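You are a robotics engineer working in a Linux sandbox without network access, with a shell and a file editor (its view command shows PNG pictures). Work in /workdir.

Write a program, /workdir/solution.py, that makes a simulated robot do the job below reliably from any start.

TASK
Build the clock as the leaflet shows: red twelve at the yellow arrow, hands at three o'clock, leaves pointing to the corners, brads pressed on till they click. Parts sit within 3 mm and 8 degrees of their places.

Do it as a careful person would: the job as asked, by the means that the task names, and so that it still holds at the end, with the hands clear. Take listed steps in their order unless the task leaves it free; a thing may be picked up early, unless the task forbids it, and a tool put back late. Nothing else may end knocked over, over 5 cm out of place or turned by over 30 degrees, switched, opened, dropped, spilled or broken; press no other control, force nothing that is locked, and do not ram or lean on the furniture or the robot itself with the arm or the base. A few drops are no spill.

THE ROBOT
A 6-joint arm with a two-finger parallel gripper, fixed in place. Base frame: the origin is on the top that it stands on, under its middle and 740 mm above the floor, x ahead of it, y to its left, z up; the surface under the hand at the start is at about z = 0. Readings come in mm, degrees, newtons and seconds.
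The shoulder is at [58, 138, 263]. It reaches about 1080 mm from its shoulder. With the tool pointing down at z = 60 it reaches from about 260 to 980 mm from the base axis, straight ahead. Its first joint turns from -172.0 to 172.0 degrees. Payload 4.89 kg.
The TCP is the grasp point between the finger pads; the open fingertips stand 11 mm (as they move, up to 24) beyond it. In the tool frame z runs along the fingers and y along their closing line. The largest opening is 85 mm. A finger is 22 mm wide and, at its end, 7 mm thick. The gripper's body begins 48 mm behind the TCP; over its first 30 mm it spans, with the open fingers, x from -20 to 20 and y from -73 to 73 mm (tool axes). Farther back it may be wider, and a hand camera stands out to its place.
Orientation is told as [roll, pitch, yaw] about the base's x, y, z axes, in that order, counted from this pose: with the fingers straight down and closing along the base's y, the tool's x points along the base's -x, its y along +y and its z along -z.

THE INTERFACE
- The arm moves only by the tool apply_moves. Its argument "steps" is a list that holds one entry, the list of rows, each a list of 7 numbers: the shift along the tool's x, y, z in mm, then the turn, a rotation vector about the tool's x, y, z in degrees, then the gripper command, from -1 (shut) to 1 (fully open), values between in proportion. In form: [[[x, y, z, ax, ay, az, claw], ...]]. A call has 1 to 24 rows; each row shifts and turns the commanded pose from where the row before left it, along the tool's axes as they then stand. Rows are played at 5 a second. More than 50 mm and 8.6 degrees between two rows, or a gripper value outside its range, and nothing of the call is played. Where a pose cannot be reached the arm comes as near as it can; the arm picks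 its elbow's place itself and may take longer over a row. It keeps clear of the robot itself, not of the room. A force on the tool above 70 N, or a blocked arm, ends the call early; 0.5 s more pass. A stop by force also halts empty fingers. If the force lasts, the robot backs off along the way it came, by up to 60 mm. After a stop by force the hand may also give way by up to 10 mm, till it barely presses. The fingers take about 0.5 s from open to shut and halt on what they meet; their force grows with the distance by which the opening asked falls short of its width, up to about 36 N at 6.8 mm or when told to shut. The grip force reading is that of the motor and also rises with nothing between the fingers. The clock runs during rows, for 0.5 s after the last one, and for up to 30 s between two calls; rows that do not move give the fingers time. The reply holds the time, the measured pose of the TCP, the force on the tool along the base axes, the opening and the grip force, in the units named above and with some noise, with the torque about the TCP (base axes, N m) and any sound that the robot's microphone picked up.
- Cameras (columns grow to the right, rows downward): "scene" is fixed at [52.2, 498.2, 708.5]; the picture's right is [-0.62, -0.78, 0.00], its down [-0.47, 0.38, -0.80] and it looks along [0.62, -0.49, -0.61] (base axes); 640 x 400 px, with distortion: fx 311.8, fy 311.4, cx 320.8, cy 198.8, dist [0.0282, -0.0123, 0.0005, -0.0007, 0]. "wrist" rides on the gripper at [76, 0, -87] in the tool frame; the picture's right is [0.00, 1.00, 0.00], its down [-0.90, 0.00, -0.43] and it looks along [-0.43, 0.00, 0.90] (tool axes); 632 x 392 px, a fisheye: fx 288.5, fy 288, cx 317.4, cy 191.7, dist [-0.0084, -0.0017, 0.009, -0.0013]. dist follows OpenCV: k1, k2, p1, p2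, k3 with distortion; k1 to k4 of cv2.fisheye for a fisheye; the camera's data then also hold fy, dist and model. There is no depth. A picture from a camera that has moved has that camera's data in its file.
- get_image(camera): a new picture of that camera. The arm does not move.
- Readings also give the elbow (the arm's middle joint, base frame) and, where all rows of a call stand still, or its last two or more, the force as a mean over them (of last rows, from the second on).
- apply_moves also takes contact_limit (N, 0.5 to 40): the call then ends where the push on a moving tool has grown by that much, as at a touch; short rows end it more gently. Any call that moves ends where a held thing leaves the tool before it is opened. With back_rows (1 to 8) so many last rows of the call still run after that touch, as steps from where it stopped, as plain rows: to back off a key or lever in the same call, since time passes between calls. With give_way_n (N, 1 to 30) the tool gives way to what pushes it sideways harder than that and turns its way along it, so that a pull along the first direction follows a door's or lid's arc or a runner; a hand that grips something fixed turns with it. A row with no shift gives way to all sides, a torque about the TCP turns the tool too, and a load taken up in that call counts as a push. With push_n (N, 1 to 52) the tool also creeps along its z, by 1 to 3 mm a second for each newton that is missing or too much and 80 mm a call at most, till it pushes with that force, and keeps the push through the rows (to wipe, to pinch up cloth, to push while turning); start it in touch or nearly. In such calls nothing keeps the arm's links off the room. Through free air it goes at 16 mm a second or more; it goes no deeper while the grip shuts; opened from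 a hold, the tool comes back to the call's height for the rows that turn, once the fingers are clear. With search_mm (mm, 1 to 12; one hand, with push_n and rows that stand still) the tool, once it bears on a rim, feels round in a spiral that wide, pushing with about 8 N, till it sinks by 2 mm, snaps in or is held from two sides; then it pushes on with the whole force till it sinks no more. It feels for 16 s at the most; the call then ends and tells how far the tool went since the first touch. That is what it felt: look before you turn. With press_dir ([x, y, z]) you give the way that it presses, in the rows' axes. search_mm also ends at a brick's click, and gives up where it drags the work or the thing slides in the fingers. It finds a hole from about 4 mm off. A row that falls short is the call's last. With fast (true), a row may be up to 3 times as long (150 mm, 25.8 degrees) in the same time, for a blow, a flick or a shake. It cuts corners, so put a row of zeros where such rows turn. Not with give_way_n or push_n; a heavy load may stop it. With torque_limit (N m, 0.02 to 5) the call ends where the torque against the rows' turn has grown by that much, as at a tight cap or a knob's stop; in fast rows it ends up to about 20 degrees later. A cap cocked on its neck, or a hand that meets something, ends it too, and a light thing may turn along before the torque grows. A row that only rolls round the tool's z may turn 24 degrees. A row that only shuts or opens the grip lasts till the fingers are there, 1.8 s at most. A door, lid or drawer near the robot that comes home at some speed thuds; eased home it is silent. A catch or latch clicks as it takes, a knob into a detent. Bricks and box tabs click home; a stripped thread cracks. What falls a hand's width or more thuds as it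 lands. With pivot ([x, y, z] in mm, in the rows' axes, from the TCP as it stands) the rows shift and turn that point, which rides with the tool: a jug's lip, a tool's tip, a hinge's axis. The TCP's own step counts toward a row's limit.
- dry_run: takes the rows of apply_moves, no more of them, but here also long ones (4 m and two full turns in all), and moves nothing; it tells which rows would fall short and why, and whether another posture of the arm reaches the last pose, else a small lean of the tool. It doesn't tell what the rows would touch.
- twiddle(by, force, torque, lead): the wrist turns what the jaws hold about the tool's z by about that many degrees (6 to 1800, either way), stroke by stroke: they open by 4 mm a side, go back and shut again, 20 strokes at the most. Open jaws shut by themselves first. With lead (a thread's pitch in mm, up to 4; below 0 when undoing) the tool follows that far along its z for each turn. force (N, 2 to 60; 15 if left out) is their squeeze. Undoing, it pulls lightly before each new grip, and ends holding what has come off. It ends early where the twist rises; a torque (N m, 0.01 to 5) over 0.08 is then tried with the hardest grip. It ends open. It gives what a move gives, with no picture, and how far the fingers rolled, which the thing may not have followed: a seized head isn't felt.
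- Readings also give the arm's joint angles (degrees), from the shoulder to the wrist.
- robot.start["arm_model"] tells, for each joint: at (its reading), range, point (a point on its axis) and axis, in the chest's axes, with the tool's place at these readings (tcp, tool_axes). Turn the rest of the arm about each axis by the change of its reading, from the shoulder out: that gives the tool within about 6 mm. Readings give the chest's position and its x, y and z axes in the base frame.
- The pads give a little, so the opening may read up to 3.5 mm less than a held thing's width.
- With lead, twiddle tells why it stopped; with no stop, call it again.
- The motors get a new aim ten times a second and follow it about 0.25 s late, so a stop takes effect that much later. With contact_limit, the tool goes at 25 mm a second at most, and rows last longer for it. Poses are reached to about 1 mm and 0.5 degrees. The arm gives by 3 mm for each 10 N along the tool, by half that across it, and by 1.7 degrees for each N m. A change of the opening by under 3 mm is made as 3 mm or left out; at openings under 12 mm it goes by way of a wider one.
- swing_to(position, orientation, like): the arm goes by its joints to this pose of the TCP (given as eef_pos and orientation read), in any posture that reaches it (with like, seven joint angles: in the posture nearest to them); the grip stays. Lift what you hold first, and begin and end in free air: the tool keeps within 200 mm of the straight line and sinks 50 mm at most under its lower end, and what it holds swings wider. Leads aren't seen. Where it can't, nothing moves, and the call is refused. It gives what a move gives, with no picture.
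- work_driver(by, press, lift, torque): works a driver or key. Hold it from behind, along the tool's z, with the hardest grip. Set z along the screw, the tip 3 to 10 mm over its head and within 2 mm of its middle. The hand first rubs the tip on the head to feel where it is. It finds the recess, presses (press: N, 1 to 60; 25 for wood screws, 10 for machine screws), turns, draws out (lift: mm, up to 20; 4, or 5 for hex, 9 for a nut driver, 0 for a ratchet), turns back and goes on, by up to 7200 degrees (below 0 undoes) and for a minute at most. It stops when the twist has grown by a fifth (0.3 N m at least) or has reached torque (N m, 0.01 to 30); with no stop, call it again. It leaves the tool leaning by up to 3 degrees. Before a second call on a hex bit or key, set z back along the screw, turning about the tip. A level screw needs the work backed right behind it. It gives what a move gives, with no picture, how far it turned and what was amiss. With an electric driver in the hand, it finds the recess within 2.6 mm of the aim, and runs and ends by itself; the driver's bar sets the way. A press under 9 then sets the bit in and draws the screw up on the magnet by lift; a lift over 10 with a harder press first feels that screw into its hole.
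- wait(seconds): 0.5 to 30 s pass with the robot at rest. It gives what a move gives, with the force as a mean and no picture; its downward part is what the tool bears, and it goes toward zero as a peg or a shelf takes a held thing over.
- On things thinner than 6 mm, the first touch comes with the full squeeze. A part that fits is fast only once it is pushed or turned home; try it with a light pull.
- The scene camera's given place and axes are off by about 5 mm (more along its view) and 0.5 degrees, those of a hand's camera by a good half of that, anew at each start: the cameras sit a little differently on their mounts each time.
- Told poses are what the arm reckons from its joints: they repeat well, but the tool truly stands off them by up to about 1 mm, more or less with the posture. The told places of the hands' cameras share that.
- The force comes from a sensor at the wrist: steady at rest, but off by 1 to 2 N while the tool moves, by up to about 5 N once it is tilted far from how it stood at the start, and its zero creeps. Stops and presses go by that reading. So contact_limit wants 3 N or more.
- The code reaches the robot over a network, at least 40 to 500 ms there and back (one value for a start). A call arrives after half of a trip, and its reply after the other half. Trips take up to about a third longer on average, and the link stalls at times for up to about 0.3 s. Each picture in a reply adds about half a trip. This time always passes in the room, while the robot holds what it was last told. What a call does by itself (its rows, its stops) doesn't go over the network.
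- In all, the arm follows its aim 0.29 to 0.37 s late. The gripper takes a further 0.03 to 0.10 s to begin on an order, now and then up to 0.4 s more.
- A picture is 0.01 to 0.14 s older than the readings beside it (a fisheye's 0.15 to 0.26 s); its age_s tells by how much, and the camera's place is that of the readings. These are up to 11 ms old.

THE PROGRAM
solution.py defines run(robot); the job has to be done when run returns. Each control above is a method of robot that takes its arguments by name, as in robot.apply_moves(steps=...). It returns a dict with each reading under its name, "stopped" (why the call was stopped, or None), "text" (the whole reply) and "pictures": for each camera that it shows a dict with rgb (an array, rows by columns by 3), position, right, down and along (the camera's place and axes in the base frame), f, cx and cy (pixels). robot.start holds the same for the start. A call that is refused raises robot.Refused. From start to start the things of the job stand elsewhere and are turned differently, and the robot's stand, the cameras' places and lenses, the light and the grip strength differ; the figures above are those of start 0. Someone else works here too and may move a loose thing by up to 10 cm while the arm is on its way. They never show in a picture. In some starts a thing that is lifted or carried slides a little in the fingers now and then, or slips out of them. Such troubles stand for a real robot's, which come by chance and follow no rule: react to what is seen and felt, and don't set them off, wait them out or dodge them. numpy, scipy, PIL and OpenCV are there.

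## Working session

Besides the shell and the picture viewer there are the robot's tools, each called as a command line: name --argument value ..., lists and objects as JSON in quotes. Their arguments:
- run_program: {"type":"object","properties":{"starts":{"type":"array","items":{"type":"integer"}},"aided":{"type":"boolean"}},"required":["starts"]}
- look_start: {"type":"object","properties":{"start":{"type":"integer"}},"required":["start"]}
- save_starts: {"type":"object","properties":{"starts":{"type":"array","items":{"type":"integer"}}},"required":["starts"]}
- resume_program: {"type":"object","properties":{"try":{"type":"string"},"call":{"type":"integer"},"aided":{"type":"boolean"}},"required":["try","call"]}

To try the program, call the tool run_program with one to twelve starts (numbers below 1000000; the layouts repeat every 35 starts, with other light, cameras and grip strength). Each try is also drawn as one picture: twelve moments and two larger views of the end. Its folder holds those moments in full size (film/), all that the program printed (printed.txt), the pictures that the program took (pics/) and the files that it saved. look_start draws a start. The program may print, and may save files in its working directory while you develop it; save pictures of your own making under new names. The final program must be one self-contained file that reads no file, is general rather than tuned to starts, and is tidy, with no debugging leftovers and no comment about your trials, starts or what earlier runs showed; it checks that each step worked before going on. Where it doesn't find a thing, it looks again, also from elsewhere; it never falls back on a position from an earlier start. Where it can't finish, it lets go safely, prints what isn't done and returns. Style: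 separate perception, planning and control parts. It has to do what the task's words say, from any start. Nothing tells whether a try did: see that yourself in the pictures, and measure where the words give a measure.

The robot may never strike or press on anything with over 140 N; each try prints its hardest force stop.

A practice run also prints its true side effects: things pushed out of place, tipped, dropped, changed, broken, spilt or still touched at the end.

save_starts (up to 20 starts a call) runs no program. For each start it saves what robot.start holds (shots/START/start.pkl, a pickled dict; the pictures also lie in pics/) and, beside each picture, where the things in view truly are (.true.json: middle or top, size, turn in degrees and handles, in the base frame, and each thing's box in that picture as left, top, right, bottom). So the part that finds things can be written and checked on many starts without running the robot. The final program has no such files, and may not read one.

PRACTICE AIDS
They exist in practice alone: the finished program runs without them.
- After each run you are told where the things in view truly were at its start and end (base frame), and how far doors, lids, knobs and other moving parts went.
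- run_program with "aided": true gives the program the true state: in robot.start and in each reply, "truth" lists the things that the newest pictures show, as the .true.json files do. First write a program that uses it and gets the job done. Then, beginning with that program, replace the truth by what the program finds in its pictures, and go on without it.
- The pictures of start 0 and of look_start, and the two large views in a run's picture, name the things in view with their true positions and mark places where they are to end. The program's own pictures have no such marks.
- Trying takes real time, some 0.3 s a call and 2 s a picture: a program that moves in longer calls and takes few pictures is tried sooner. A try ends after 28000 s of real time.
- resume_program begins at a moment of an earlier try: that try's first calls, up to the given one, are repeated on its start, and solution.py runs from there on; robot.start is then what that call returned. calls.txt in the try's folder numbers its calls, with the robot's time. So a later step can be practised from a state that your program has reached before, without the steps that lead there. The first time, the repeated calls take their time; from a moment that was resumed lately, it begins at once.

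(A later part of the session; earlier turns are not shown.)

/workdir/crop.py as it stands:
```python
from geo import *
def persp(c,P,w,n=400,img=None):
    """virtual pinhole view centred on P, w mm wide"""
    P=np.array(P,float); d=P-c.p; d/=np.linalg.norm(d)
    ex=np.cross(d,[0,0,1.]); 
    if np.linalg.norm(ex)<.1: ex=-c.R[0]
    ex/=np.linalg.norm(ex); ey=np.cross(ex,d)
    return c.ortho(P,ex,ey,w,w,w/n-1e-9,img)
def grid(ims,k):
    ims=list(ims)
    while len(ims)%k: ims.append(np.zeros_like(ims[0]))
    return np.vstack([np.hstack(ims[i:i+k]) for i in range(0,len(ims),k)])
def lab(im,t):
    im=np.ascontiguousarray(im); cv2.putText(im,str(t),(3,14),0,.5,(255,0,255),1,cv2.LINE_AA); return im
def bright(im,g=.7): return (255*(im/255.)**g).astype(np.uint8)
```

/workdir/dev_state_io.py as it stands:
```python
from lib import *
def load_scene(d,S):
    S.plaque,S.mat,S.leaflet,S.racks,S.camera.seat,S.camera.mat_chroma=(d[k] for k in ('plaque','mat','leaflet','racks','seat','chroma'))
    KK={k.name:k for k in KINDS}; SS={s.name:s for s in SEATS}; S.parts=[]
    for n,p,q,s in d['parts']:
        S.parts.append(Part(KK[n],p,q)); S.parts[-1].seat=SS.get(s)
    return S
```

run_program --starts '[11,12,13,14,15,16]' --aided true

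```text
start 11: the program ran to its end; ended at 919 s after 589 calls; force stops 0; side effects: none; picture: runs/040_start11/film.png
truly, at the start (base frame, mm): clock plaque middle [477.0, 88.0, 35.0], turned -135.0 degrees; cream dial ring middle [318.0, -85.0, 12.0], turned -95.0 degrees; short hour hand middle [600.0, 253.0, 13.0], turned -45.0 degrees; long minute hand middle [667.0, 320.0, 12.0], turned -45.0 degrees; gold gear middle [719.0, 144.0, 14.0], turned 103.0 degrees; teal gear middle [654.0, 194.0, 14.0], turned -135.0 degrees; orange gear middle [760.0, 303.0, 14.0], turned 134.0 degrees; wooden bobbin middle [829.0, 216.0, 15.0], turned -49.0 degrees; white gear middle [843.0, 337.0, 11.0], turned -43.0 degrees; wooden bobbin middle [885.0, 234.0, 15.0], turned 19.0 degrees; red cast flower middle [327.0, -354.0, 10.0], turned 149.0 degrees; yellow cast flower middle [522.0, -262.0, 10.0], turned 56.0 degrees; red cast flower middle [387.0, -316.0, 16.0], turned -10.0 degrees; blue cast flower middle [470.0, -131.0, 28.0], turned -135.0 degrees; green leaf sprig middle [209.0, -158.0, 26.0], turned 135.0 degrees; green leaf sprig middle [258.0, -207.0, 26.0], turned 135.0 degrees
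truly, at the end (base frame, mm): clock plaque middle [478.0, 88.0, 35.0], turned -135.0 degrees; red cast flower middle [327.0, -354.0, 10.0], turned 149.0 degrees; yellow cast flower middle [522.0, -262.0, 10.0], turned 56.0 degrees; red cast flower middle [428.0, -1.0, 30.0], turned 32.0 degrees; blue cast flower middle [484.0, -3.0, 30.0], turned -150.0 degrees; green leaf sprig middle [209.0, -158.0, 26.0], turned 135.0 degrees; green leaf sprig middle [258.0, -207.0, 26.0], turned 135.0 degrees; flower holder middle [396.0, -205.0, 17.0], turned -135.0 degrees; leaf holder middle [244.0, -173.0, 17.0], turned -45.0 degrees; clock leaflet middle [689.0, -124.0, 133.0], turned -135.0 degrees; clock project board middle [499.0, 67.0, 4.0], turned -135.0 degrees
yellow flower: there is no way to grip the part
yellow flower: there is no way to grip the part
yellow flower: there is no way to grip the part
yellow flower: there is no way to grip the part
yellow flower: there is no way to grip the part
yellow flower: there is no way to grip the part
yellow flower: there is no way to grip the part
yellow flower: there is no way to grip the part
yellow flower: there is no way to grip the part
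yellow flower: there is no way to grip the part
yellow flower: there is no way to grip the part
yellow flower: there is no way to grip the part
yellow flower: there is no way to grip the part
yellow flower: there is no way to grip the part
yellow flower: there is no way to grip the part
yellow flower: there is no way to grip the part
FAILED the yellow flower could not be put in place

start 12: the program ran to its end; ended at 1111 s after 757 calls; force stops 0; side effects: none; picture: runs/040_start12/film.png
truly, at the start (base frame, mm): clock plaque middle [442.0, 53.0, 35.0], turned -135.0 degrees; cream dial ring middle [283.0, -120.0, 12.0], turned -95.0 degrees; short hour hand middle [565.0, 218.0, 13.0], turned -45.0 degrees; long minute hand middle [631.0, 285.0, 12.0], turned -45.0 degrees; gold gear middle [682.0, 95.0, 14.0], turned -135.0 degrees; teal gear middle [588.0, 163.0, 14.0], turned -97.0 degrees; orange gear middle [840.0, 194.0, 14.0], turned -107.0 degrees; wooden bobbin middle [718.0, 228.0, 15.0], turned -43.0 degrees; white gear middle [665.0, 203.0, 14.0], turned 46.0 degrees; wooden bobbin middle [776.0, 268.0, 15.0], turned 48.0 degrees; red cast flower middle [392.0, -315.0, 16.0], turned 55.0 degrees; yellow cast flower middle [286.0, -315.0, 28.0], turned -135.0 degrees; red cast flower middle [206.0, -301.0, 24.0], turned 136.0 degrees; blue cast flower middle [435.0, -166.0, 28.0], turned -135.0 degrees; green leaf sprig middle [173.0, -193.0, 26.0], turned 135.0 degrees; green leaf sprig middle [320.0, -387.0, 14.0], turned 89.0 degrees
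truly, at the end (base frame, mm): clock plaque middle [442.0, 53.0, 35.0], turned -135.0 degrees; cream dial ring middle [443.0, 53.0, 32.0], turned -136.0 degrees; short hour hand middle [433.0, 44.0, 43.0], turned 132.0 degrees; long minute hand middle [459.0, 36.0, 51.0], turned -135.0 degrees; gold gear middle [547.0, 85.0, 34.0], turned -135.0 degrees; teal gear middle [468.0, 162.0, 34.0], turned -97.0 degrees; orange gear middle [502.0, 118.0, 47.0], turned -108.0 degrees; wooden bobbin middle [502.0, 118.0, 35.0], turned -69.0 degrees; white gear middle [529.0, 43.0, 47.0], turned 31.0 degrees; red cast flower middle [353.0, 58.0, 30.0], turned 10.0 degrees; yellow cast flower middle [355.0, 3.0, 30.0], turned -148.0 degrees; red cast flower middle [392.0, -36.0, 30.0], turned -165.0 degrees; blue cast flower middle [448.0, -38.0, 30.0], turned -135.0 degrees; green leaf sprig middle [419.0, -90.0, 28.0], turned -180.0 degrees; green leaf sprig middle [299.0, 29.0, 28.0], turned 92.0 degrees; silver brad middle [442.0, 53.0, 63.0], turned -177.0 degrees
lower leaves: the part does not seem to lie as it did
BUILT

start 13: the program ran to its end; ended at 1047 s after 570 calls; force stops 0; side effects: none; picture: runs/040_start13/film.png
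truly, at the start (base frame, mm): clock plaque middle [442.0, 53.0, 35.0], turned -135.0 degrees; cream dial ring middle [283.0, -120.0, 12.0], turned -95.0 degrees; short hour hand middle [565.0, 218.0, 13.0], turned -45.0 degrees; long minute hand middle [632.0, 285.0, 12.0], turned -45.0 degrees; gold gear middle [682.0, 95.0, 14.0], turned -135.0 degrees; teal gear middle [619.0, 159.0, 14.0], turned -135.0 degrees; orange gear middle [784.0, 119.0, 14.0], turned 170.0 degrees; white gear middle [834.0, 254.0, 14.0], turned 22.0 degrees; wooden bobbin middle [683.0, 284.0, 15.0], turned -19.0 degrees; red cast flower middle [385.0, -216.0, 28.0], turned -135.0 degrees; yellow cast flower middle [290.0, -381.0, 14.0], turned 50.0 degrees; red cast flower middle [349.0, -295.0, 24.0], turned 50.0 degrees; blue cast flower middle [435.0, -166.0, 28.0], turned -135.0 degrees; green leaf sprig middle [173.0, -193.0, 26.0], turned 135.0 degrees; green leaf sprig middle [181.0, -322.0, 12.0], turned -112.0 degrees; silver brad middle [584.0, 34.0, 14.0], turned 171.0 degrees
truly, at the end (base frame, mm): clock plaque middle [442.0, 53.0, 35.0], turned -135.0 degrees; cream dial ring middle [443.0, 52.0, 32.0], turned -136.0 degrees; short hour hand middle [432.0, 44.0, 42.0], turned 133.0 degrees; long minute hand middle [665.0, 212.0, 10.0], turned 87.0 degrees; gold gear middle [548.0, 85.0, 34.0], turned -135.0 degrees; teal gear middle [468.0, 161.0, 34.0], turned -135.0 degrees; orange gear middle [502.0, 118.0, 47.0], turned 170.0 degrees; white gear middle [530.0, 43.0, 47.0], turned -3.0 degrees; wooden bobbin middle [502.0, 118.0, 34.0], turned -23.0 degrees; red cast flower middle [385.0, -216.0, 28.0], turned -135.0 degrees; yellow cast flower middle [290.0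, -382.0, 14.0], turned 50.0 degrees; red cast flower middle [349.0, -295.0, 24.0], turned 50.0 degrees; blue cast flower middle [435.0, -166.0, 28.0], turned -135.0 degrees; green leaf sprig middle [173.0, -193.0, 26.0], turned 135.0 degrees; green leaf sprig middle [181.0, -322.0, 12.0], turned -112.0 degrees; silver brad middle [584.0, 34.0, 14.0], turned 171.0 degrees
minute hand: the part has slipped out of the fingers
minute hand: the part has slipped out of the fingers
FAILED the minute hand could not be put in place

start 14: the program ran to its end; ended at 1025 s after 676 calls; force stops 0; side effects: none; picture: runs/040_start14/film.png
truly, at the start (base frame, mm): clock plaque middle [442.0, 53.0, 35.0], turned -135.0 degrees; cream dial ring middle [283.0, -120.0, 12.0], turned -95.0 degrees; short hour hand middle [565.0, 218.0, 13.0], turned -45.0 degrees; long minute hand middle [631.0, 285.0, 12.0], turned -45.0 degrees; gold gear middle [667.0, 83.0, 14.0], turned -137.0 degrees; teal gear middle [624.0, 167.0, 14.0], turned 19.0 degrees; orange gear middle [892.0, 213.0, 11.0], turned -133.0 degrees; wooden bobbin middle [714.0, 113.0, 15.0], turned -101.0 degrees; white gear middle [768.0, 303.0, 14.0], turned 161.0 degrees; wooden bobbin middle [791.0, 133.0, 15.0], turned -104.0 degrees; red cast flower middle [254.0, -349.0, 24.0], turned 94.0 degrees; yellow cast flower middle [302.0, -392.0, 16.0], turned -59.0 degrees; red cast flower middle [197.0, -313.0, 16.0], turned 60.0 degrees; blue cast flower middle [464.0, -136.0, 18.0], turned 16.0 degrees; green leaf sprig middle [173.0, -193.0, 26.0], turned 135.0 degrees; green leaf sprig middle [263.0, -273.0, 22.0], turned 73.0 degrees
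truly, at the end (base frame, mm): clock plaque middle [442.0, 53.0, 35.0], turned -135.0 degrees; cream dial ring middle [443.0, 52.0, 32.0], turned -136.0 degrees; short hour hand middle [433.0, 43.0, 43.0], turned 136.0 degrees; long minute hand middle [459.0, 36.0, 51.0], turned -135.0 degrees; gold gear middle [548.0, 84.0, 34.0], turned -137.0 degrees; teal gear middle [468.0, 161.0, 34.0], turned 21.0 degrees; orange gear middle [503.0, 118.0, 47.0], turned -148.0 degrees; wooden bobbin middle [503.0, 117.0, 35.0], turned -103.0 degrees; white gear middle [530.0, 43.0, 47.0], turned 131.0 degrees; wooden bobbin middle [530.0, 43.0, 35.0], turned -129.0 degrees; red cast flower middle [392.0, -36.0, 30.0], turned 137.0 degrees; yellow cast flower middle [354.0, 2.0, 30.0], turned -75.0 degrees; red cast flower middle [353.0, 58.0, 30.0], turned 105.0 degrees; blue cast flower middle [448.0, -38.0, 30.0], turned -58.0 degrees; green leaf sprig middle [417.0, -90.0, 28.0], turned 178.0 degrees; green leaf sprig middle [300.0, 29.0, 28.0], turned 91.0 degrees
brad of the orange gear: the part does not seem to lie as it did
brad of the hands: there is no way to grip the part
BUILT

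start 15: the program ran to its end; ended at 501 s after 351 calls; force stops 0; side effects: none; picture: runs/040_start15/film.png
truly, at the start (base frame, mm): clock plaque middle [449.0, 104.0, 35.0], turned 138.0 degrees; cream dial ring middle [283.0, -120.0, 12.0], turned -95.0 degrees; short hour hand middle [565.0, 218.0, 13.0], turned -45.0 degrees; long minute hand middle [631.0, 285.0, 12.0], turned -45.0 degrees; gold gear middle [682.0, 95.0, 14.0], turned -135.0 degrees; teal gear middle [618.0, 174.0, 14.0], turned 164.0 degrees; orange gear middle [795.0, 180.0, 14.0], turned 176.0 degrees; wooden bobbin middle [748.0, 102.0, 15.0], turned 9.0 degrees; white gear middle [678.0, 260.0, 14.0], turned 27.0 degrees; wooden bobbin middle [745.0, 332.0, 15.0], turned -124.0 degrees; red cast flower middle [339.0, -374.0, 16.0], turned -64.0 degrees; yellow cast flower middle [399.0, -300.0, 16.0], turned -59.0 degrees; red cast flower middle [286.0, -399.0, 14.0], turned -136.0 degrees; blue cast flower middle [435.0, -166.0, 28.0], turned -135.0 degrees; green leaf sprig middle [173.0, -193.0, 26.0], turned 135.0 degrees; green leaf sprig middle [179.0, -313.0, 14.0], turned -122.0 degrees
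truly, at the end (base frame, mm): clock plaque middle [449.0, 104.0, 35.0], turned 138.0 degrees; cream dial ring middle [448.0, 104.0, 32.0], turned 137.0 degrees; short hour hand middle [565.0, 218.0, 13.0], turned -45.0 degrees; long minute hand middle [631.0, 285.0, 12.0], turned -45.0 degrees; gold gear middle [487.0, 0.0, 34.0], turned -147.0 degrees; teal gear middle [559.0, 83.0, 34.0], turned 152.0 degrees; orange gear middle [795.0, 180.0, 14.0], turned 176.0 degrees; wooden bobbin middle [517.0, 48.0, 35.0], turned 54.0 degrees; white gear middle [678.0, 260.0, 14.0], turned 27.0 degrees; wooden bobbin middle [445.0, 16.0, 35.0], turned -152.0 degrees; red cast flower middle [339.0, -374.0, 16.0], turned -64.0 degrees; yellow cast flower middle [399.0, -300.0, 16.0], turned -59.0 degrees; red cast flower middle [286.0, -399.0, 14.0], turned -136.0 degrees; blue cast flower middle [435.0, -166.0, 28.0], turned -135.0 degrees; green leaf sprig middle [179.0, -313.0, 14.0], turned -122.0 degrees; silver brad middle [644.0, 35.0, 14.0], turned -101.0 degrees
FAILED no loose white gear is to be found

start 16: the program ran to its end; ended at 1091 s after 725 calls; force stops 0; side effects: none; picture: runs/040_start16/film.png
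truly, at the start (base frame, mm): clock plaque middle [442.0, 53.0, 35.0], turned -135.0 degrees; cream dial ring middle [283.0, -120.0, 12.0], turned -95.0 degrees; short hour hand middle [565.0, 218.0, 13.0], turned -45.0 degrees; long minute hand middle [632.0, 285.0, 12.0], turned -45.0 degrees; gold gear middle [682.0, 95.0, 14.0], turned -135.0 degrees; teal gear middle [602.0, 189.0, 14.0], turned 63.0 degrees; orange gear middle [748.0, 151.0, 14.0], turned -44.0 degrees; wooden bobbin middle [768.0, 339.0, 7.0], turned -93.0 degrees; white gear middle [690.0, 211.0, 14.0], turned 138.0 degrees; wooden bobbin middle [652.0, 261.0, 15.0], turned -4.0 degrees; red cast flower middle [279.0, -399.0, 16.0], turned -90.0 degrees; yellow cast flower middle [286.0, -315.0, 28.0], turned -135.0 degrees; red cast flower middle [361.0, -347.0, 16.0], turned 60.0 degrees; blue cast flower middle [435.0, -166.0, 28.0], turned -135.0 degrees; green leaf sprig middle [173.0, -193.0, 26.0], turned 135.0 degrees; green leaf sprig middle [179.0, -323.0, 15.0], turned 28.0 degrees
truly, at the end (base frame, mm): clock plaque middle [443.0, 53.0, 35.0], turned -135.0 degrees; cream dial ring middle [442.0, 53.0, 32.0], turned -136.0 degrees; short hour hand middle [433.0, 44.0, 43.0], turned 135.0 degrees; long minute hand middle [459.0, 37.0, 51.0], turned -134.0 degrees; gold gear middle [548.0, 85.0, 34.0], turned -135.0 degrees; teal gear middle [468.0, 162.0, 34.0], turned 65.0 degrees; orange gear middle [502.0, 118.0, 47.0], turned -44.0 degrees; wooden bobbin middle [502.0, 118.0, 35.0], turned -138.0 degrees; white gear middle [529.0, 43.0, 47.0], turned 123.0 degrees; wooden bobbin middle [530.0, 44.0, 35.0], turned -38.0 degrees; red cast flower middle [352.0, 58.0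, 30.0], turned -180.0 degrees; yellow cast flower middle [355.0, 2.0, 30.0], turned -136.0 degrees; red cast flower middle [393.0, -36.0, 30.0], turned 60.0 degrees; blue cast flower middle [448.0, -37.0, 30.0], turned -135.0 degrees; green leaf sprig middle [418.0, -90.0, 28.0], turned 180.0 degrees; green leaf sprig middle [301.0, 29.0, 28.0], turned 92.0 degrees
brad of the orange gear: the part has slipped out of the fingers
brad of the orange gear: the part does not seem to lie as it did
BUILT
```

```bash
cd /workdir && sed -n '/minute hand t=/,$p' runs/040_start13/log.txt | cut -c1-200 | head -60; echo; sed -n '/yellow flower t=/,$p' runs/040_start11/log.txt | cut -c1-200 | head -12; echo;  sed -n '/white gear t=/,$p' runs/040_start15/log.txt | tail -22 | cut -c1-200; cat data.py
```

```text
== #248 minute hand t=420 cpu=67
    248 take minute hand [614.38 268.8    7.16] 0.0 w 14 5.5 tilt 0.0 0.04 tip [0. 0. 2.] short 0.0
    253 measure 1.53 [-0.38 -0.5  -0.26] 0.05
    253 measured [-0.03 -0.1   0.84] [ 0.   -0.   -0.04] T:[ 1.3  0.  -0.3] yaw+0.1 tilt 0/0
    255 grip 14.1 21.7 [-0.54 -0.38  0.29]
   #258  [594.6, 245.3, 80.4] F [0.0, 0.8, -0.5] op 0.0 15.5 {'stopped in row 6': 'the held thing left the tool; the commanded pose is now the measured one'}
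minute hand: the part has slipped out of the fingers
    272 take minute hand [623.1  242.76  17.  ] 169.84 w 14 5.5 tilt 4.73 18.0 tip [-0.04  0.15  5.99] short 0.0
    276 measure 1.32 [ 0.08 -0.04  0.06] 0.23
    276 gap -1.09
    276 measured [-0.   -0.01  0.07] [ 0.22 -0.04 -0.03] T:[ 1.1 -0.3  0.7] yaw+0.3 tilt 170/170
    278 grip 13.6 22.3 [ 0.53 -0.57 -0.15]
    282 set down [581.59 276.18  27.62] 156.1
    291 take minute hand [578.2  276.66  16.97] 169.28 w 14 5.5 tilt 5.49 18.0 tip [0.04 0.15 5.99] short 0.0
    295 measure 1.44 [-0.01  0.13  0.18] 1.18
    295 gap -0.85
    295 measured [ 0.17 -0.3   0.22] [-1.06 -0.52 -0.  ] T:[ 1.  -0.5  0.5] yaw+0.2 tilt 170/170
    298 grip 13.1 21.7 [-0.48 -0.2  -0.47]
    302 set down [623.96 233.53  28.66] 155.9
    311 take minute hand [620.39 233.67  17.4 ] 169.83 w 14 5.5 tilt 4.54 18.0 tip [0.07 0.25 6.99] short 0.0
    315 measure 1.38 [ 0.07  0.   -0.01] 0.38
    315 gap -0.97
    315 measured [ 0.06  0.15 -0.01] [ 0.38  0.04 -0.01] T:[ 0.6 -0.2  0.5] yaw-0.2 tilt 170/170
    318 grip 13.1 21.6 [-0.13 -0.17 -0.33]
    322 set down [581.29 277.37  27.74] 155.7
    331 take minute hand [578.53 276.28  17.12] 171.1 w 14 5.5 tilt 3.16 18.0 tip [0.   0.26 6.99] short 0.0
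    335 measure 1.37 [ 0.03  0.05 -0.06] 0.51
    335 gap -0.99
    335 measured [-0.07 -0.12 -0.06] [-0.46 -0.22  0.01] T:[ 1.3 -0.2  0.7] yaw-0.4 tilt 170/171
    338 grip 14.1 21.4 [ 0.33  0.4  -0.21]
    342 set down [624.39 233.9   28.7 ] 155.9
    351 take minute hand [621.93 234.26  17.07] 169.33 w 14 5.5 tilt 5.48 18.0 tip [0.04 0.15 5.99] short 0.0
    355 measure 1.41 [0.01 0.14 0.21] 0.87
    355 gap -0.87
    355 measured [ 0.09 -0.2   0.24] [-0.85 -0.22  0.02] T:[0.4 0.1 0.5] yaw+0.1 tilt 170/170
    357 grip 13.1 21.6 [0.1  0.77 0.14]
    361 set down [581.54 277.04  28.27] 156.0
    370 take minute hand [579.24 275.83  17.22] 170.94 w 14 5.5 tilt 3.08 18.0 tip [0.   0.26 6.99] short 0.0
    374 measure 1.34 [ 0.02 -0.03 -0.24] 1.98
    374 gap -1.26
    374 measured [-0.16 -0.75 -0.25] [-1.96 -0.29  0.06] T:[0.7 0.3 0.8] yaw-0.1 tilt 170/171
    376 grip 14.1 21.8 [ 0.03  0.02 -0.52]
    380 set down [625.34 234.3   29.37] 155.9
    389 take minute hand [622.42 233.25  16.91] 170.03 w 14 5.5 tilt 4.42 18.0 tip [-0.04  0.15  5.99] short 0.0
    393 measure 1.41 [ 0.04 -0.03 -0.  ] 0.61
    393 gap -1.04
    393 measured [-0.11  0.17  0.01] [ 0.49 -0.36  0.02] T:[ 1.3 -0.5  0.8] yaw+0.1 tilt 170/170
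    395 grip 13.1 21.7 [ 0.52 -0.42 -0.27]
    399 set down [581.86 277.09  27.82] 156.0
    408 take minute hand [579.02 277.79  16.93] 170.15 w 14 5.5 tilt 4.56 18.0 tip [0.04 0.15 5.99] short 0.0
    412 measure 1.43 [-0.05  0.05  0.1 ] 0.52
    412 gap -0.86
    412 measured [ 0.11 -0.07  0.11] [-0.51  0.02  0.09] T:[0.4 0.1 0.6] yaw+0.3 tilt 170/170
    414 grip 13.1 21.7 [-0.23 -0.1   0.11]
   #417  [629.6, 235.9, 63.8] F [-0.5, -0.7, -0.6] op 0.0 16.6 {'stopped in row 10': 'the held thing left the tool; the commanded pose is now the measured one'}
minute hand: the part has slipped out of the fingers
    430 take minute hand [614.02 187.37  17.38] 168.56 w 14 5.5 tilt 6.49 18.0 tip [0.04 0.15 5.99] short 0.0
    434 measure 1.43 [-0.03 -0.03 -0.2 ] 1.55
    434 gap -0.89
    434 measured [ 0.08 -0.63 -0.14] [-1.44 -0.57  0.03] T:[0.6 0.1 0.5] yaw+0.1 tilt 170/170

== #483 yellow flower t=787 cpu=81
yellow flower: there is no way to grip the part
yellow flower: there is no way to grip the part
yellow flower: there is no way to grip the part
yellow flower: there is no way to grip the part
yellow flower: there is no way to grip the part
yellow flower: there is no way to grip the part
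yellow flower: there is no way to grip the part
yellow flower: there is no way to grip the part
yellow flower: there is no way to grip the part
yellow flower: there is no way to grip the part
yellow flower: there is no way to grip the part

    173 seated T:[ 0.7 -0.6 -0.1] yaw+0.0 tilt 0/0 T:[ 0.5 -0.8  0.5] yaw+0.0 tilt 0/0
== #174 gold gear t=268 cpu=66
    174 take gold gear [682.02  95.94   7.67] 0.0 w 16.0 5.5 tilt 0.0 0.0 tip [0.  0.  5.5] short 0.0
    178 measure 0.95 [-0.79  0.05  1.25] 0.0
    178 measured [-0.38  0.05  0.33] [0. 0. 0.] T:[ 0.4 -1.  -0. ] yaw+0.0 tilt 0/0
    180 grip 16.0 19.8 [-0.35  0.22 -0.46]
    184 plaque 0.77 [ 0.04 -0.16  0.07]
    187 plaque 0.77 [ 0.07  0.09 -0.14]
    187 before T:[-0.4  0.2 -0.1] yaw+0.0 tilt 0/0
    187 in hand 0.28 0.28 [-0.21  0.36  0.  ] -0.0 [ 0.35  0.35 -0.77] [-0.  -1.4  0. ]
    187 after  T:[-0.6 -0.2 -0.1] yaw+0.0 tilt 0/0
    189 above [-0.18 -0.09]
    190 height 1.38 1.6 [0.5 0.2 0.8]
    193 plaque 0.76 [-0.12  0.03  0.05]
    193 on seat 0.83 [-0.   -0.22  1.5 ] [   0.      0.01 -150.  ]
    200 plaque 0.63 [-0.09 -0.1   0.04]
    200 on seat 0.84 [ 0.45 -0.33  0.66] [   0.      0.01 -150.01]
    200 seated T:[ 0.5 -0.3 -0.2] yaw+0.0 tilt 0/0 T:[ 1.  -0.6  0.5] yaw+0.0 tilt 0/0
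== #201 white gear t=304 cpu=69
    268 on seat 0.06 [-0.62 -1.26 21.23] [ 0. -0. -0.]
FAILED no loose white gear is to be found
== #349 end t=498 cpu=92
from lib import *
from crop import save,bright,grid,lab
import pickle,os,time
np.set_printoptions(suppress=True,linewidth=170,precision=2)
RUNS=['007_start5','007_start10','008_start0','008_start28','009_start56','009_start69','009_start46','009_start41','009_start50','009_start64']
def load(r):
    o,M,T,st=pickle.load(open(f'runs/{r}/shots.pkl','rb')); cam=Camera()
    V={}
    for x in o: V.setdefault(x[0],[]).append(View(cam,*x[1:]))
    f=f'runs/{r}/cal.pkl'
    if not os.path.exists(f):
        plq=[t for t in T if t['name'].startswith('clock')][0]
        P0=pose([*plq['centre'][:2],28],turn(Z,plq['yaw']))
        def place(x,v): return invert(v.told@nudged(np.eye(4),x[6:12]))@nudged(P0,x[:6])
        x,sc=align(PLAQUE,V['cal'],place,[5,5,5,.2,.2,2,4,4,4,.5,.5,.5],(5,4,2.5,1.5,1,.5,.3,.3))
        print(r,x.round(2),round(sc,2)); cam.seat=nudged(np.eye(4),x[6:12]); P=nudged(P0,x[:6])
        pts=apply(P,np.array([(a,b,-20) for a in np.linspace(-150,150,20) for b in (-115,115)]))
        ch=np.median(np.concatenate([sampled(v.layer('chroma'),v.project(pts[v.shows(pts)])[None])[0] for v in V['cal']]),0)[:2]
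        pickle.dump((cam.seat,ch,P),open(f,'wb'))
    cam.seat,cam.mat_chroma,P=pickle.load(open(f,'rb'))
    return V,M,T,P
def crop(v,P,w,n=300,draw=(),layer=None):
    P=np.array(P,float); e=v.eye; d=unit(P-e); ex=np.cross(d,Z); ex=unit(ex if np.linalg.norm(ex)>.05 else -v.pose[:3,0]); ey=np.cross(ex,d)
    a=(np.arange(n)+.5)/n*w-w/2; G=P+a[None,:,None]*ex-a[:,None,None]*ey
    src=v.rgb if layer is None else np.dstack([(255*v.layer(l)).astype(np.uint8) for l in (layer*3)[:3]])
    im=bright(cv2.remap(src,v.project(G).astype(np.float32),None,cv2.INTER_CUBIC)).copy()
    for sh,T in draw:
        sh=getattr(sh,'shape',sh) if not isinstance(sh,np.ndarray) else sh
        Q=apply(T,sh.points[sh.visible_edges(apply(invert(T),e))[0]]) if hasattr(sh,'points') else apply(T,sh)
        Q=e+(Q-e)*(((P-e)@d)/((Q-e)@d))[:,None]-P
        for q in Q: cv2.circle(im,(int((q@ex/w+.5)*n*8-4),int((-q@ey/w+.5)*n*8-4)),7,(255,0,255),-1,cv2.LINE_AA,3)
    return im
def kind_of(name):
    return {'cream':RING,'short':HOUR_HAND,'long':MINUTE_HAND,'gold':GOLD_GEAR,'teal':TEAL_GEAR,'orange':ORANGE_GEAR,'white':WHITE_GEAR,'wooden':BOBBIN,'red':RED_FLOWER,'yellow':YELLOW_FLOWER,'blue':BLUE_FLOWER,'green':SPRIG}.get(name.split()[0])
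def scene(r):
    V,M,T,P=load(r); S=Scene(); S.camera=V['cal'][0].camera
    S.plaque,S.mat,S.leaflet,S.racks,pp=pickle.load(open(f'runs/{r}/scene.pkl','rb'))
    KK={k.name:k for k in globals().values() if isinstance(k,Kind)}
    S.parts=[Part(KK[n],p,q) for n,p,q in pp]; return V,M,T,S
def nearest(vs,h,n=3): return sorted([v for v in vs if v.shows(h)[0]],key=lambda v:np.linalg.norm(v.eye-h))[:n]
import json,glob
from dev_state_io import load_scene
def run_data(r,ck=None):
    """scene at checkpoint ck (default last) and views by call number"""
    C,L=pickle.load(open(f'runs/{r}/ck.pkl','rb')); S=load_scene(C[ck or max(C)],Scene()); V={}
    files=sorted(f for f in glob.glob(f'runs/{r}/pics/*_wrist.png') if not f.endswith('/000_wrist.png'))
    files.sort(key=lambda f:int(os.path.basename(f).split('_')[0]))
    class Lazy(dict):
        def __missing__(self,n):
            k=[x[0] for x in L].index(n); f=files[k]; p=json.load(open(f[:-3]+'json')); p['rgb']=cv2.imread(f)[...,::-1].copy()
            self[n]=View(S.camera,p,L[k][1],L[k][2]); return self[n]
    V=Lazy(); V.numbers=[x[0] for x in L]; V.C=C; return S,V
```

```bash
cd /workdir && cat src/e_scene.py
```

```text
SURE, LIKELY, FAINT = 0.85, 0.6, 0.3    # the quality of a fit


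class Part:
    """A part that has been found; seat is the place on the plaque that it has taken, if any."""

    def __init__(self, kind, placed, quality):
        self.kind, self.pose, self.quality, self.seat = kind, placed, quality, None
        self.close_views, self.failed, self.troubles, self.doubted = [], [], 0, False

    @property
    def middle(self):
        return apply(self.pose, self.kind.middle)

    @property
    def tilt(self):
        return angle(self.pose[:3, 2], Z)

    @property
    def solid(self):
        return apply(self.pose, self.kind.solid)

    def covers(self, point, margin):
        """Whether the part's outline from above, widened by the margin, holds the point."""
        outline = cv2.convexHull(apply(self.pose, self.kind.corners)[:, :2].astype(np.float32))
        inside = cv2.pointPolygonTest(outline, tuple(map(float, point[:2])), True)
        return inside > -margin and (self.kind is not RING or inside < 18.5 + margin)


class Scene:
    """Where everything stands, as far as the pictures have shown."""

    BORDER = np.array([125, 125])

    def __init__(self):
        self.camera = Camera()
        self.plaque = self.mat = self.leaflet = None
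        self.racks, self.parts = [], []

    def furniture(self):
        """Triangles of all that is neither a part nor flat."""
        pieces = [stand_triangles()]
        if self.plaque is not None:
            pieces += [apply(self.plaque, piece) for piece in PLAQUE_SOLID]
        if self.leaflet is not None:
            pieces.append(apply(self.leaflet, LEAFLET.triangles))
        pieces += [apply(T, rack_solid(half)) for T, half in zip(self.racks, RACK_HALVES)]
        return np.concatenate(pieces)

    def screens(self, point, but=None, within=75):
        """Triangles of what may hide things near the point."""
        return [self.furniture()] + [
            part.solid for part in self.parts if part is not but
            and np.linalg.norm(part.middle - point) < within + part.kind.radius]

    def floor_at(self, points):
        """The height of the table, mat, rack or plaque under each point."""
        points = np.atleast_2d(points)
        floor = np.zeros(len(points))
        for T, half in [(self.mat, MAT_HALF), *zip(self.racks, RACK_HALVES), (self.plaque, PLAQUE_HALF)]:
            floor[(np.abs(apply(invert(T), points)[:, :2]) < half).all(axis=1)] = T[2, 3]
        return floor

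    def floors_round(self, point, reach):
        floors = self.floor_at(point + box_points((-reach, -reach, 0), (reach, reach, 0), reach / 3))
        return floors.min(), floors.max()

    def heap_round(self, point, reach, but=None):
        """The height of the highest part within reach of the point, on which another may lie."""
        return max((part.solid[..., 2].max() for part in self.parts
                    if part is not but and part.covers(point, reach)), default=0)

    def on_workplace(self, points):
        return (np.abs(apply(invert(self.mat), points)[:, :2]) < MAT_HALF + self.BORDER).all(axis=1)

    def missing(self):
        """How many parts of each kind are still to be found."""
        counts = {kind: sum(seat.kind is kind for seat in SEATS)
                  - sum(part.kind is kind for part in self.parts) for kind in KINDS}
        return {kind: count for kind, count in counts.items() if count > 0}

    def move_plaque(self, placed):
        for part in self.parts:
            if part.seat is not None:
                part.pose = placed @ invert(self.plaque) @ part.pose
        self.plaque = placed

    # ---- the workplace ---------------------------------------------------------------

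    def find_plaque(self, views):
        """Looks for the plaque all over the table."""
        plan = Plan((450, 0), 600, 2.5, MAT_TOP + PLAQUE_THICKNESS)
        guesses = plan.best_places(plan.mosaic(views, [], 1.5), PLAQUE, range(0, 360, 4), 4)
        fits = [settle(PLAQUE, views, guess @ pose(rotation=turn(Z, half_turn)),
                       [9, 9, 5, 0, 0, 3], (8, 5, 3, 2))
                for guess in guesses for half_turn in (0, 180)]
        fits = [(T, score) for T, score in fits if score > 0.35 and arrow_shows(views, T)]
        if fits:
            self.move_plaque(max(fits, key=lambda fit: fit[1])[0])
        return bool(fits)

    def find_mat(self, views):
        """Takes the mat's colour from round the plaque, then finds the mat and the leaflet."""
        margin = box_points((-170, -130, -PLAQUE_THICKNESS), (170, 130, -PLAQUE_THICKNESS), 8)
        margin = apply(self.plaque, margin[(np.abs(margin[:, :2]) > (150, 115)).any(axis=1)])
        chroma = np.concatenate([sampled(view.layer("chroma"), view.project(margin)[None])[0][
            view.shows(margin), :2] for view in views])
        crowd = (np.linalg.norm(chroma[:, None] - chroma[::4], axis=2) < 0.03).sum(axis=0)
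        near = np.linalg.norm(chroma - chroma[::4][crowd.argmax()], axis=1) < 0.04
        self.camera.mat_chroma = np.median(chroma[near], axis=0)
        plan = Plan(self.plaque[:2, 3], 620, 4, MAT_TOP)
        guess = plan.best_places(plan.mosaic(views, ["mat"], 1.5), MAT, range(0, 180, 2), 1)[0]
        if guess[:3, 1] @ guess[:3, 3] < 0:
            guess = guess @ pose(rotation=turn(Z, 180))
        self.mat, score = settle(MAT, views, guess, [9, 9, 0, 0, 0, 3], (10, 6, 4, 2), ["mat"],
                                 [self.furniture()])
        fits = [settle(LEAFLET, views, self.mat @ pose((x, MAT_HALF[1] + 10, -MAT_TOP)),
                       [15, 15, 0, 0, 0, 2], (15, 10, 6, 3), ["white"], [self.furniture()])
                for x in range(-200, 201, 40)]
        self.leaflet, leaflet_score = max(fits, key=lambda fit: fit[1])
        return score > 0.2 and leaflet_score > 0.2

    def calibrate(self, views):
        """Fits the plaque's pose and the camera's seat on the hand together."""
        def place(values, view):
            return invert(view.told @ nudged(np.eye(4), values[6:])) @ nudged(self.plaque, values)

        values, score = align(PLAQUE, views, place, [8, 8, 8, 0.05, 0.05, 2, 4, 4, 4, 0.5, 0.5, 0.5],
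                              (7, 5, 4, 2.5, 1.5, 1, 0.5, 0.3, 0.3))
        self.camera.seat, self.plaque = nudged(np.eye(4), values[6:]), nudged(self.plaque, values)
        return score > 0.4

    def find_racks(self, views):
        """Refines the mat and the leaflet in closer pictures, and finds the racks on the mat."""
        self.racks, screens = [], [self.furniture()]
        self.mat = settle(MAT, views, self.mat, [9, 9, 0, 0, 0, 1], (6, 4, 2, 1, 0.5), ["mat"],
                          screens)[0]
        self.leaflet = settle(LEAFLET, views, self.leaflet, [8, 8, 0, 0, 0, 1], (6, 4, 2, 1),
                              ["white"], [stand_triangles()])[0]
        plan = Plan(self.mat[:2, 3], 460, 2, MAT_TOP + RACK_HEIGHT)
        fields = plan.mosaic(views, ["wood"], 1.5) * np.float32((0.3, 0.3, 1, 1))
        taken = [(self.plaque, PLAQUE_HALF)]
        fields *= (np.abs(apply(invert(self.mat), plan.points)[..., :2]) < MAT_HALF).all(axis=2)[..., None]
        for shape, half in zip(RACKS, RACK_HALVES):
            for T, size in taken:
                fields[(np.abs(apply(invert(T), plan.points)[..., :2]) < np.add(size, 10)).all(axis=2)] = 0
            guess = plan.best_places(fields, shape, range(0, 180, 3), 1)[0]
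            self.racks.append(settle(shape, views, guess, [9, 9, 0, 0, 0, 3], (4, 2, 1, 0.5),
                                     ["wood"], screens)[0])
            taken.append((self.racks[-1], half))

    # ---- the parts -------------------------------------------------------------------

    def hints(self, kinds, views):
        """For each kind, places where the pictures suggest such a part, the most striking first."""
        found, templates, furniture = {kind: [] for kind in kinds}, {}, self.furniture()
        colours = sorted({kind.colours[0] for kind in kinds})
        for view in views:
            reach = min(view.eye[2] - 14, 300)
            plan = Plan(view.eye + reach * view.pose[:3, :3] @ unit((0, -0.25, 1)), reach, 1.25, 14)
            fields = plan.fields(view, colours, 1.3)
            view.forget()
            for kind in kinds:
                if kind not in templates:
                    templates[kind] = hint_template(plan, kind)
                own = 2 + 2 * colours.index(kind.colours[0])
                scores, points = plan.peaks(
                    plan.match(fields[..., [0, 1, own, own + 1]], templates[kind]), 10, 0.04)
                if len(points):
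                    points = self.landing(view.eye, points)
                    good = (self.on_workplace(points) & (angle(points - view.eye, -Z) < 50)
                            & ~hidden_behind(furniture, view.eye, points + 3 * Z))
                    if not kind.has_stem:
                        scores = np.where(points[:, 2] > MAT_TOP + 12, 0.5, 1) * scores
                    found[kind] += zip(scores[good], points[good])
        places = {kind: [] for kind in kinds}
        for kind in kinds:
            for _, point in sorted(found[kind], key=lambda peak: -peak[0]):
                if all(np.linalg.norm(point - other) > 12 for other in places[kind]):
                    places[kind].append(point)
        return places

    def landing(self, eye, points):
        """Where the lines of sight through the points first come a part's height above a floor."""
        result = points.copy()
        for floor in (0, MAT_TOP, MAT_TOP + RACK_HEIGHT, self.plaque[2, 3]):
            there = eye + (points - eye) * ((floor + 9 - eye[2]) / (points[:, 2:] - eye[2]))
            landed = self.floor_at(there) > floor - 1
            result[landed] = there[landed]
        return result

    def fit(self, kind, views, centre, reach, but=None):
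        """The part that best explains the pictures within reach of the centre, or None."""
        screens = self.screens(centre, but)
        views = [view for view in views if view.shows(centre)[0]
                 and not hidden_behind(screens[0], view.eye, centre[None] + 4 * Z)[0]]
        if not views:
            return None
        views = sorted(views, key=lambda view: np.linalg.norm(view.eye - centre))[:3]
        low, high = self.floors_round(centre, kind.radius + reach / 2)
        floors = (min(low, high - STEM) if high > MAT_TOP + 1 else low,
                  max(high, self.heap_round(centre, kind.radius / 2, but)))
        rotations = all_rotations(kind)
        tilts = angle(rotations[:, :, 2], Z)
        parts = [self.judge(kind, views, guess, screens)
                 for group, count in ((tilts < 1, 2), (tilts > 179, 1), (tilts < 181, 4))
                 for guess in search(kind, views, centre, reach, rotations[group], floors, count)]
        return max(parts, key=lambda part: part.quality)

    def judge(self, kind, views, guess, screens):
        """The part near the guess: level if that fits as well, and rated by pictures and footing."""
        placed, score = refine(kind, views, guess, [3, 3, 3, 12, 12, 12], 2.5, screens)
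        middle, tilt = apply(placed, kind.middle), angle(placed[:3, 2], Z)
        if tilt < 14 or angle(guess[:3, 2], Z) < 1:
            level = pose(middle, turn_onto(placed[:3, 2], Z) @ placed[:3, :3]) @ pose(-kind.middle)
            level, level_score = refine(kind, views, level, [2, 2, 2, 0, 0, 0 if kind.is_round else 8],
                                        1.6, screens)
            low, high = self.floors_round(middle, 0.7 * kind.radius)
            if level_score > score * (0.8 if low == high or kind.has_stem else 0.96):
                placed, score = level, level_score + 0.06
        doubt = np.clip(0.03 * (abs(self.gap_under(kind, placed)) - 3), 0, 0.25)
        # Wood on the wooden table shows by its edges alone.
        colour = 2.5 * score - 1.2 if kind is BOBBIN else overlap(kind, views, placed)
        placed, marked = turned_to_twelve(views, placed) if kind is RING else (placed, True)
        return Part(kind, placed, min(score + colour - doubt, np.inf if marked else LIKELY - 0.1))

    def gap_under(self, kind, placed):
        """How far a part in this pose hovers above the floor; a stem may stand in a hole."""
        corners = apply(placed, kind.corners)
        floors = self.floor_at(corners)
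        in_hole = (kind.corners[:, 2] < -1) & (floors > MAT_TOP + 1)
        return np.min((corners[:, 2] - floors)[~in_hole])

    def measure(self, part, view):
        """Refines a loose part's pose from a close picture; False if it doesn't lie as was thought."""
        screens, kind = self.screens(part.middle, part), part.kind
        seen = self.judge(kind, [view], part.pose, screens)
        if seen.quality > LIKELY and part.close_views:
            seen = self.judge(kind, part.close_views + [view], part.pose, screens)
        note("measure", seen.quality, seen.middle - part.middle, misturn(kind, seen.pose, part.pose))
        if seen.quality < LIKELY or np.linalg.norm(turn_between(seen.pose, part.pose)) > 6:
            return False
        if seen.tilt < 0.1:
            gap = self.gap_under(kind, part.pose)
            guess = pose(part.pose[:3, 3] - gap * Z * (abs(gap) < 2), seen.pose[:3, :3])
            seen.pose = refine(kind, [view], guess, [2, 2, 0, 0, 0, 0 if kind.is_round else 6],
                               2.5, screens)[0]
        else:
            gap, sight = self.gap_under(kind, seen.pose), seen.middle - view.eye
            way = sight / sight[2] if angle(sight, -Z) < 55 else Z
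            note("gap", gap)
            seen.pose = shifted(seen.pose, -gap * (0 < gap < 3) * way)
        part.pose = seen.pose
        return True

    def in_hand(self, kind, view, grasp, width, wary):
        """The grasp as the picture shows it, or None if the part is not where the jaws took it.

        A sprig rolls and narrows in the jaws, any part may have slid down in them, and a stem
        that shows is found by its own outline."""
        tool, taken = view.tool, view.tool @ invert(grasp)
        frame = pose(apply(tool, (fingertip(width) - 5) * Z), turn(Z, heading(tool[:3, 1]) - 90))
        aside, spin = 1 if kind.is_soft else 0.1, 0 if kind.is_round else 6
        ahead, up = (1, 0) if angle(frame[:3, 3] - view.eye, -Z) < 60 else (0, 1.5)

        def squash(placed):
            extent = min(width, np.ptp(apply(placed, kind.shape.vertices) @ tool[:3, 1]))
            narrowed = min(1, view.opening / extent) if kind.is_soft else 1
            return tool @ np.diag([1, narrowed, 1, 1]) @ invert(tool)

        def best(guesses, freedom):
            return max((refine(kind, [view], guess, freedom, 1.6, (), frame, squash(guess))
                        for guess in guesses), key=lambda fit: fit[1])

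        rolls = np.sign(grasp[0, 1] * grasp[1, 1]) * np.arange(0, 28 if kind.is_soft else 1, 9)
        placed, score = best(taken @ turns_about(3.5 * Y, rolls), [ahead, aside, up, 0, 0, spin])
        turned = pose(taken[:3, 3], placed[:3, :3])
        slid, slid_score = best([shifted(turned, -drop * Z) for drop in (0, 3, 6)],
                                [0.3 * ahead, aside, 2, 0, 4, spin])
        note("in hand", score, slid_score, (placed - taken)[:3, 3] @ frame[:3, :3], turn_between(taken, placed)[2], (slid - taken)[:3, 3] @ frame[:3, :3], turn_between(taken, slid) @ (frame[:3, :3].T @ taken[:3, :3]).T)
        if slid_score > (1.15 if wary else 1.5) * score + 0.02:
            placed, score = slid, slid_score
        if kind.has_stem and not stem_hidden(kind, grasp[None])[0]:
            end, drawn = apply(placed, -STEM * Z), squash(placed)
            seen, match = stem_end(view, drawn @ placed)
            ray = apply(np.linalg.inv(drawn), seen) - view.eye
            weighted = ray * (1, 1, 8 if ahead else 1)
            seen = view.eye + ray * (weighted @ (end - view.eye)) / (weighted @ ray)
            note("stem", match, (seen - end) @ frame[:3, :3])
            placed = shifted(placed, (seen - end) * (match > 0.88))
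        if kind is RING:
            placed = turned_to_twelve([view], placed)[0]
        return invert(placed) @ tool if score > 0.15 else None

    def on_seat(self, part, seat, views):
        """The part as it sits on the axis of a seat, at whatever height and however turned."""
        kind, home = part.kind, self.plaque @ seat.pose
        screens = self.screens(home[:3, 3], part)

        def fitted(rotation):
            guesses = [pose(home[:3, 3] + height * Z, rotation)
                       for height in np.arange(0, seat.entry + 3, 3)]
            fits = [refine(kind, views, guess, [0.4, 0.4, 2, 0, 0, 0 if kind.is_round else 8], 1.6,
                           screens, pose(guess[:3, 3])) for guess in guesses]
            return [Part(kind, placed, score + overlap(kind, views, placed)) for placed, score in fits]

        fits = fitted(turn_onto(part.pose[:3, 2], Z) @ part.pose[:3, :3])
        if not kind.is_round and len(views) > 1 and max(fit.quality for fit in fits) < SURE:
            foot = home[2, 3] + kind.corners[:, 2].min()
            for guess in search(kind, views, home[:3, 3], 10, spins(range(0, 360, 6))[:, :3, :3],
                                (foot, foot), 2):
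                fits += fitted(guess[:3, :3])
        seen = max(fits, key=lambda fit: fit.quality)
        if kind is RING:
            placed, score = refine(kind, views, seen.pose, [2, 2, 2, 3, 3, 0], 4, screens)
            seen = Part(kind, turned_to_twelve(views, placed)[0], score + overlap(kind, views, placed))
        note("on seat", seen.quality, (seen.pose - home)[:3, 3], turn_between(home, seen.pose))
        return seen

    def is_home(self, part, seat):
        """Whether the part is all the way down in the seat, however it is turned there."""
        off = (part.pose - self.plaque @ seat.pose)[:3, 3]
        if part.kind is BOBBIN and part.tilt > 90:
            off += 2 * apply(pose(rotation=part.pose[:3, :3]), BOBBIN.middle)
        tilt = min(part.tilt, 180 - part.tilt) if part.kind is BOBBIN else part.tilt
        return (np.linalg.norm(off[:2]) < 2.2 and tilt < 4
                and -3 < off[2] < (1.6 if part.kind is RING else 2.4))

    def askew(self, part, seat):
        """By how much a part in a seat is turned from the way that it has to point."""
        return 0.0 if seat.any_turn else turn_between(self.plaque @ seat.pose, part.pose)[2]

    def sits(self, part, seat):
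        return self.is_home(part, seat) and abs(self.askew(part, seat)) < 6.5

    def follow_plaque(self, views, screens=()):
        """Brings the plaque's pose up to date; False if it isn't about where it was.

        A small shift that shows only faintly is taken over in part."""
        screens = [*screens, *(part.solid for part in self.parts if part.seat is not None)]
        placed, score = settle(PLAQUE, views, self.plaque, [3, 3, 0.3, 0, 0, 1],
                               (4, 2.5, 1.5, 1, 0.5, 0.3), (), screens)
        note("plaque", score, (placed - self.plaque)[:3, 3])
        if score > 0.3:
            trust = 1 if distance(placed, self.plaque) > 3 else np.clip((score - 0.35) / 0.3, 0.2, 1)
            self.move_plaque(blend(self.plaque, placed, trust))
        return score > 0.3

    def find_parts(self, wanted, views):
        """Adds at most so many parts of each kind to the known ones; gives the doubtful fits."""
        doubtful = []
        for kind, hints in self.hints(list(wanted), views).items():
            fits, tries = [], wanted[kind] + (16 if kind in (BOBBIN, BRAD) else 5)
            for hint in hints:
                sure = best_apart([fit for fit in fits if fit.quality > SURE], self.parts)
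                if not tries or len(sure) >= wanted[kind]:
                    break
                if not claimed(hint, self.parts + sure):
                    tries -= 1
                    fits += filter(None, [self.fit(kind, views, hint, 11)])
            fits = best_apart(fits, self.parts)
            self.parts += [fit for fit in fits[:wanted[kind]] if fit.quality > SURE]
            doubtful += [fit for fit in fits[:wanted[kind] + 2] if FAINT < fit.quality <= SURE]
        for view in views:
            view.forget()
        return sorted(doubtful, key=lambda fit: -fit.quality)


def claimed(point, parts):
    """Whether the point lies in or under one of the parts."""
    return any(part.covers(point, 1) and part.middle[2] > point[2] - 14 for part in parts)


def best_apart(fits, known):
    """The fits, best first, without those that lie in a better one or in a known part."""
    chosen = []
    for fit in sorted(fits, key=lambda fit: -fit.quality):
        if not claimed(fit.middle, known + chosen):
            chosen.append(fit)
    return chosen


def hint_template(plan, kind):
    """A part from above, turned every way; only parts of dull colours are sought by their edges."""
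    if kind.is_round:
        template = plan.template(kind.shape, range(0, 360, 10), kind.middle)
    else:
        template = plan.template(Shape([rod(12 if kind is SPRIG else 7, 0, 1)]), range(0, 360, 10))
    template[..., :2] *= 1.0 if kind in (BOBBIN, BRAD) else 0.15
    return template


def arrow_shows(views, plaque):
    """Whether there is something yellow where the plaque in this pose has its arrow."""
    arrow = apply(plaque, [ARROW])
    return any(sampled(view.layer("chroma"), view.project(arrow)[None])[0, 0, 1] > 0.5
               for view in views if view.shows(arrow)[0])


def turned_to_twelve(views, ring):
    """The ring's pose with its y toward the red twelve if that shows, and whether it does."""
    around = np.radians(np.arange(360.0))
    band = apply(ring, np.arange(46, 60, 0.5)[:, None, None] * np.stack(
        [np.cos(around), np.sin(around), 0 * around], axis=1) + 8 * Z)
    redness, looks = np.zeros(360), np.full(360, 1e-3)
    for view in views:
        pixels = view.project(band)
        shown = sampled(view.layer("open"), pixels).min(axis=0) > 0.9
        if shown.any():
            red = sampled(view.layer("chroma"), pixels)[..., 0].mean(axis=0)
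            redness += shown * (red - np.median(red[shown]))
            looks += shown
    redness = ndimage.gaussian_filter1d(redness / looks, 4, mode="wrap")
    twelve = redness.argmax()
    if redness[twelve] < 0.1 or np.take(looks, range(twelve - 10, twelve + 11), mode="wrap").min() < 1:
        return ring, False
    return ring @ pose(rotation=turn(Z, twelve - 90)), True
```

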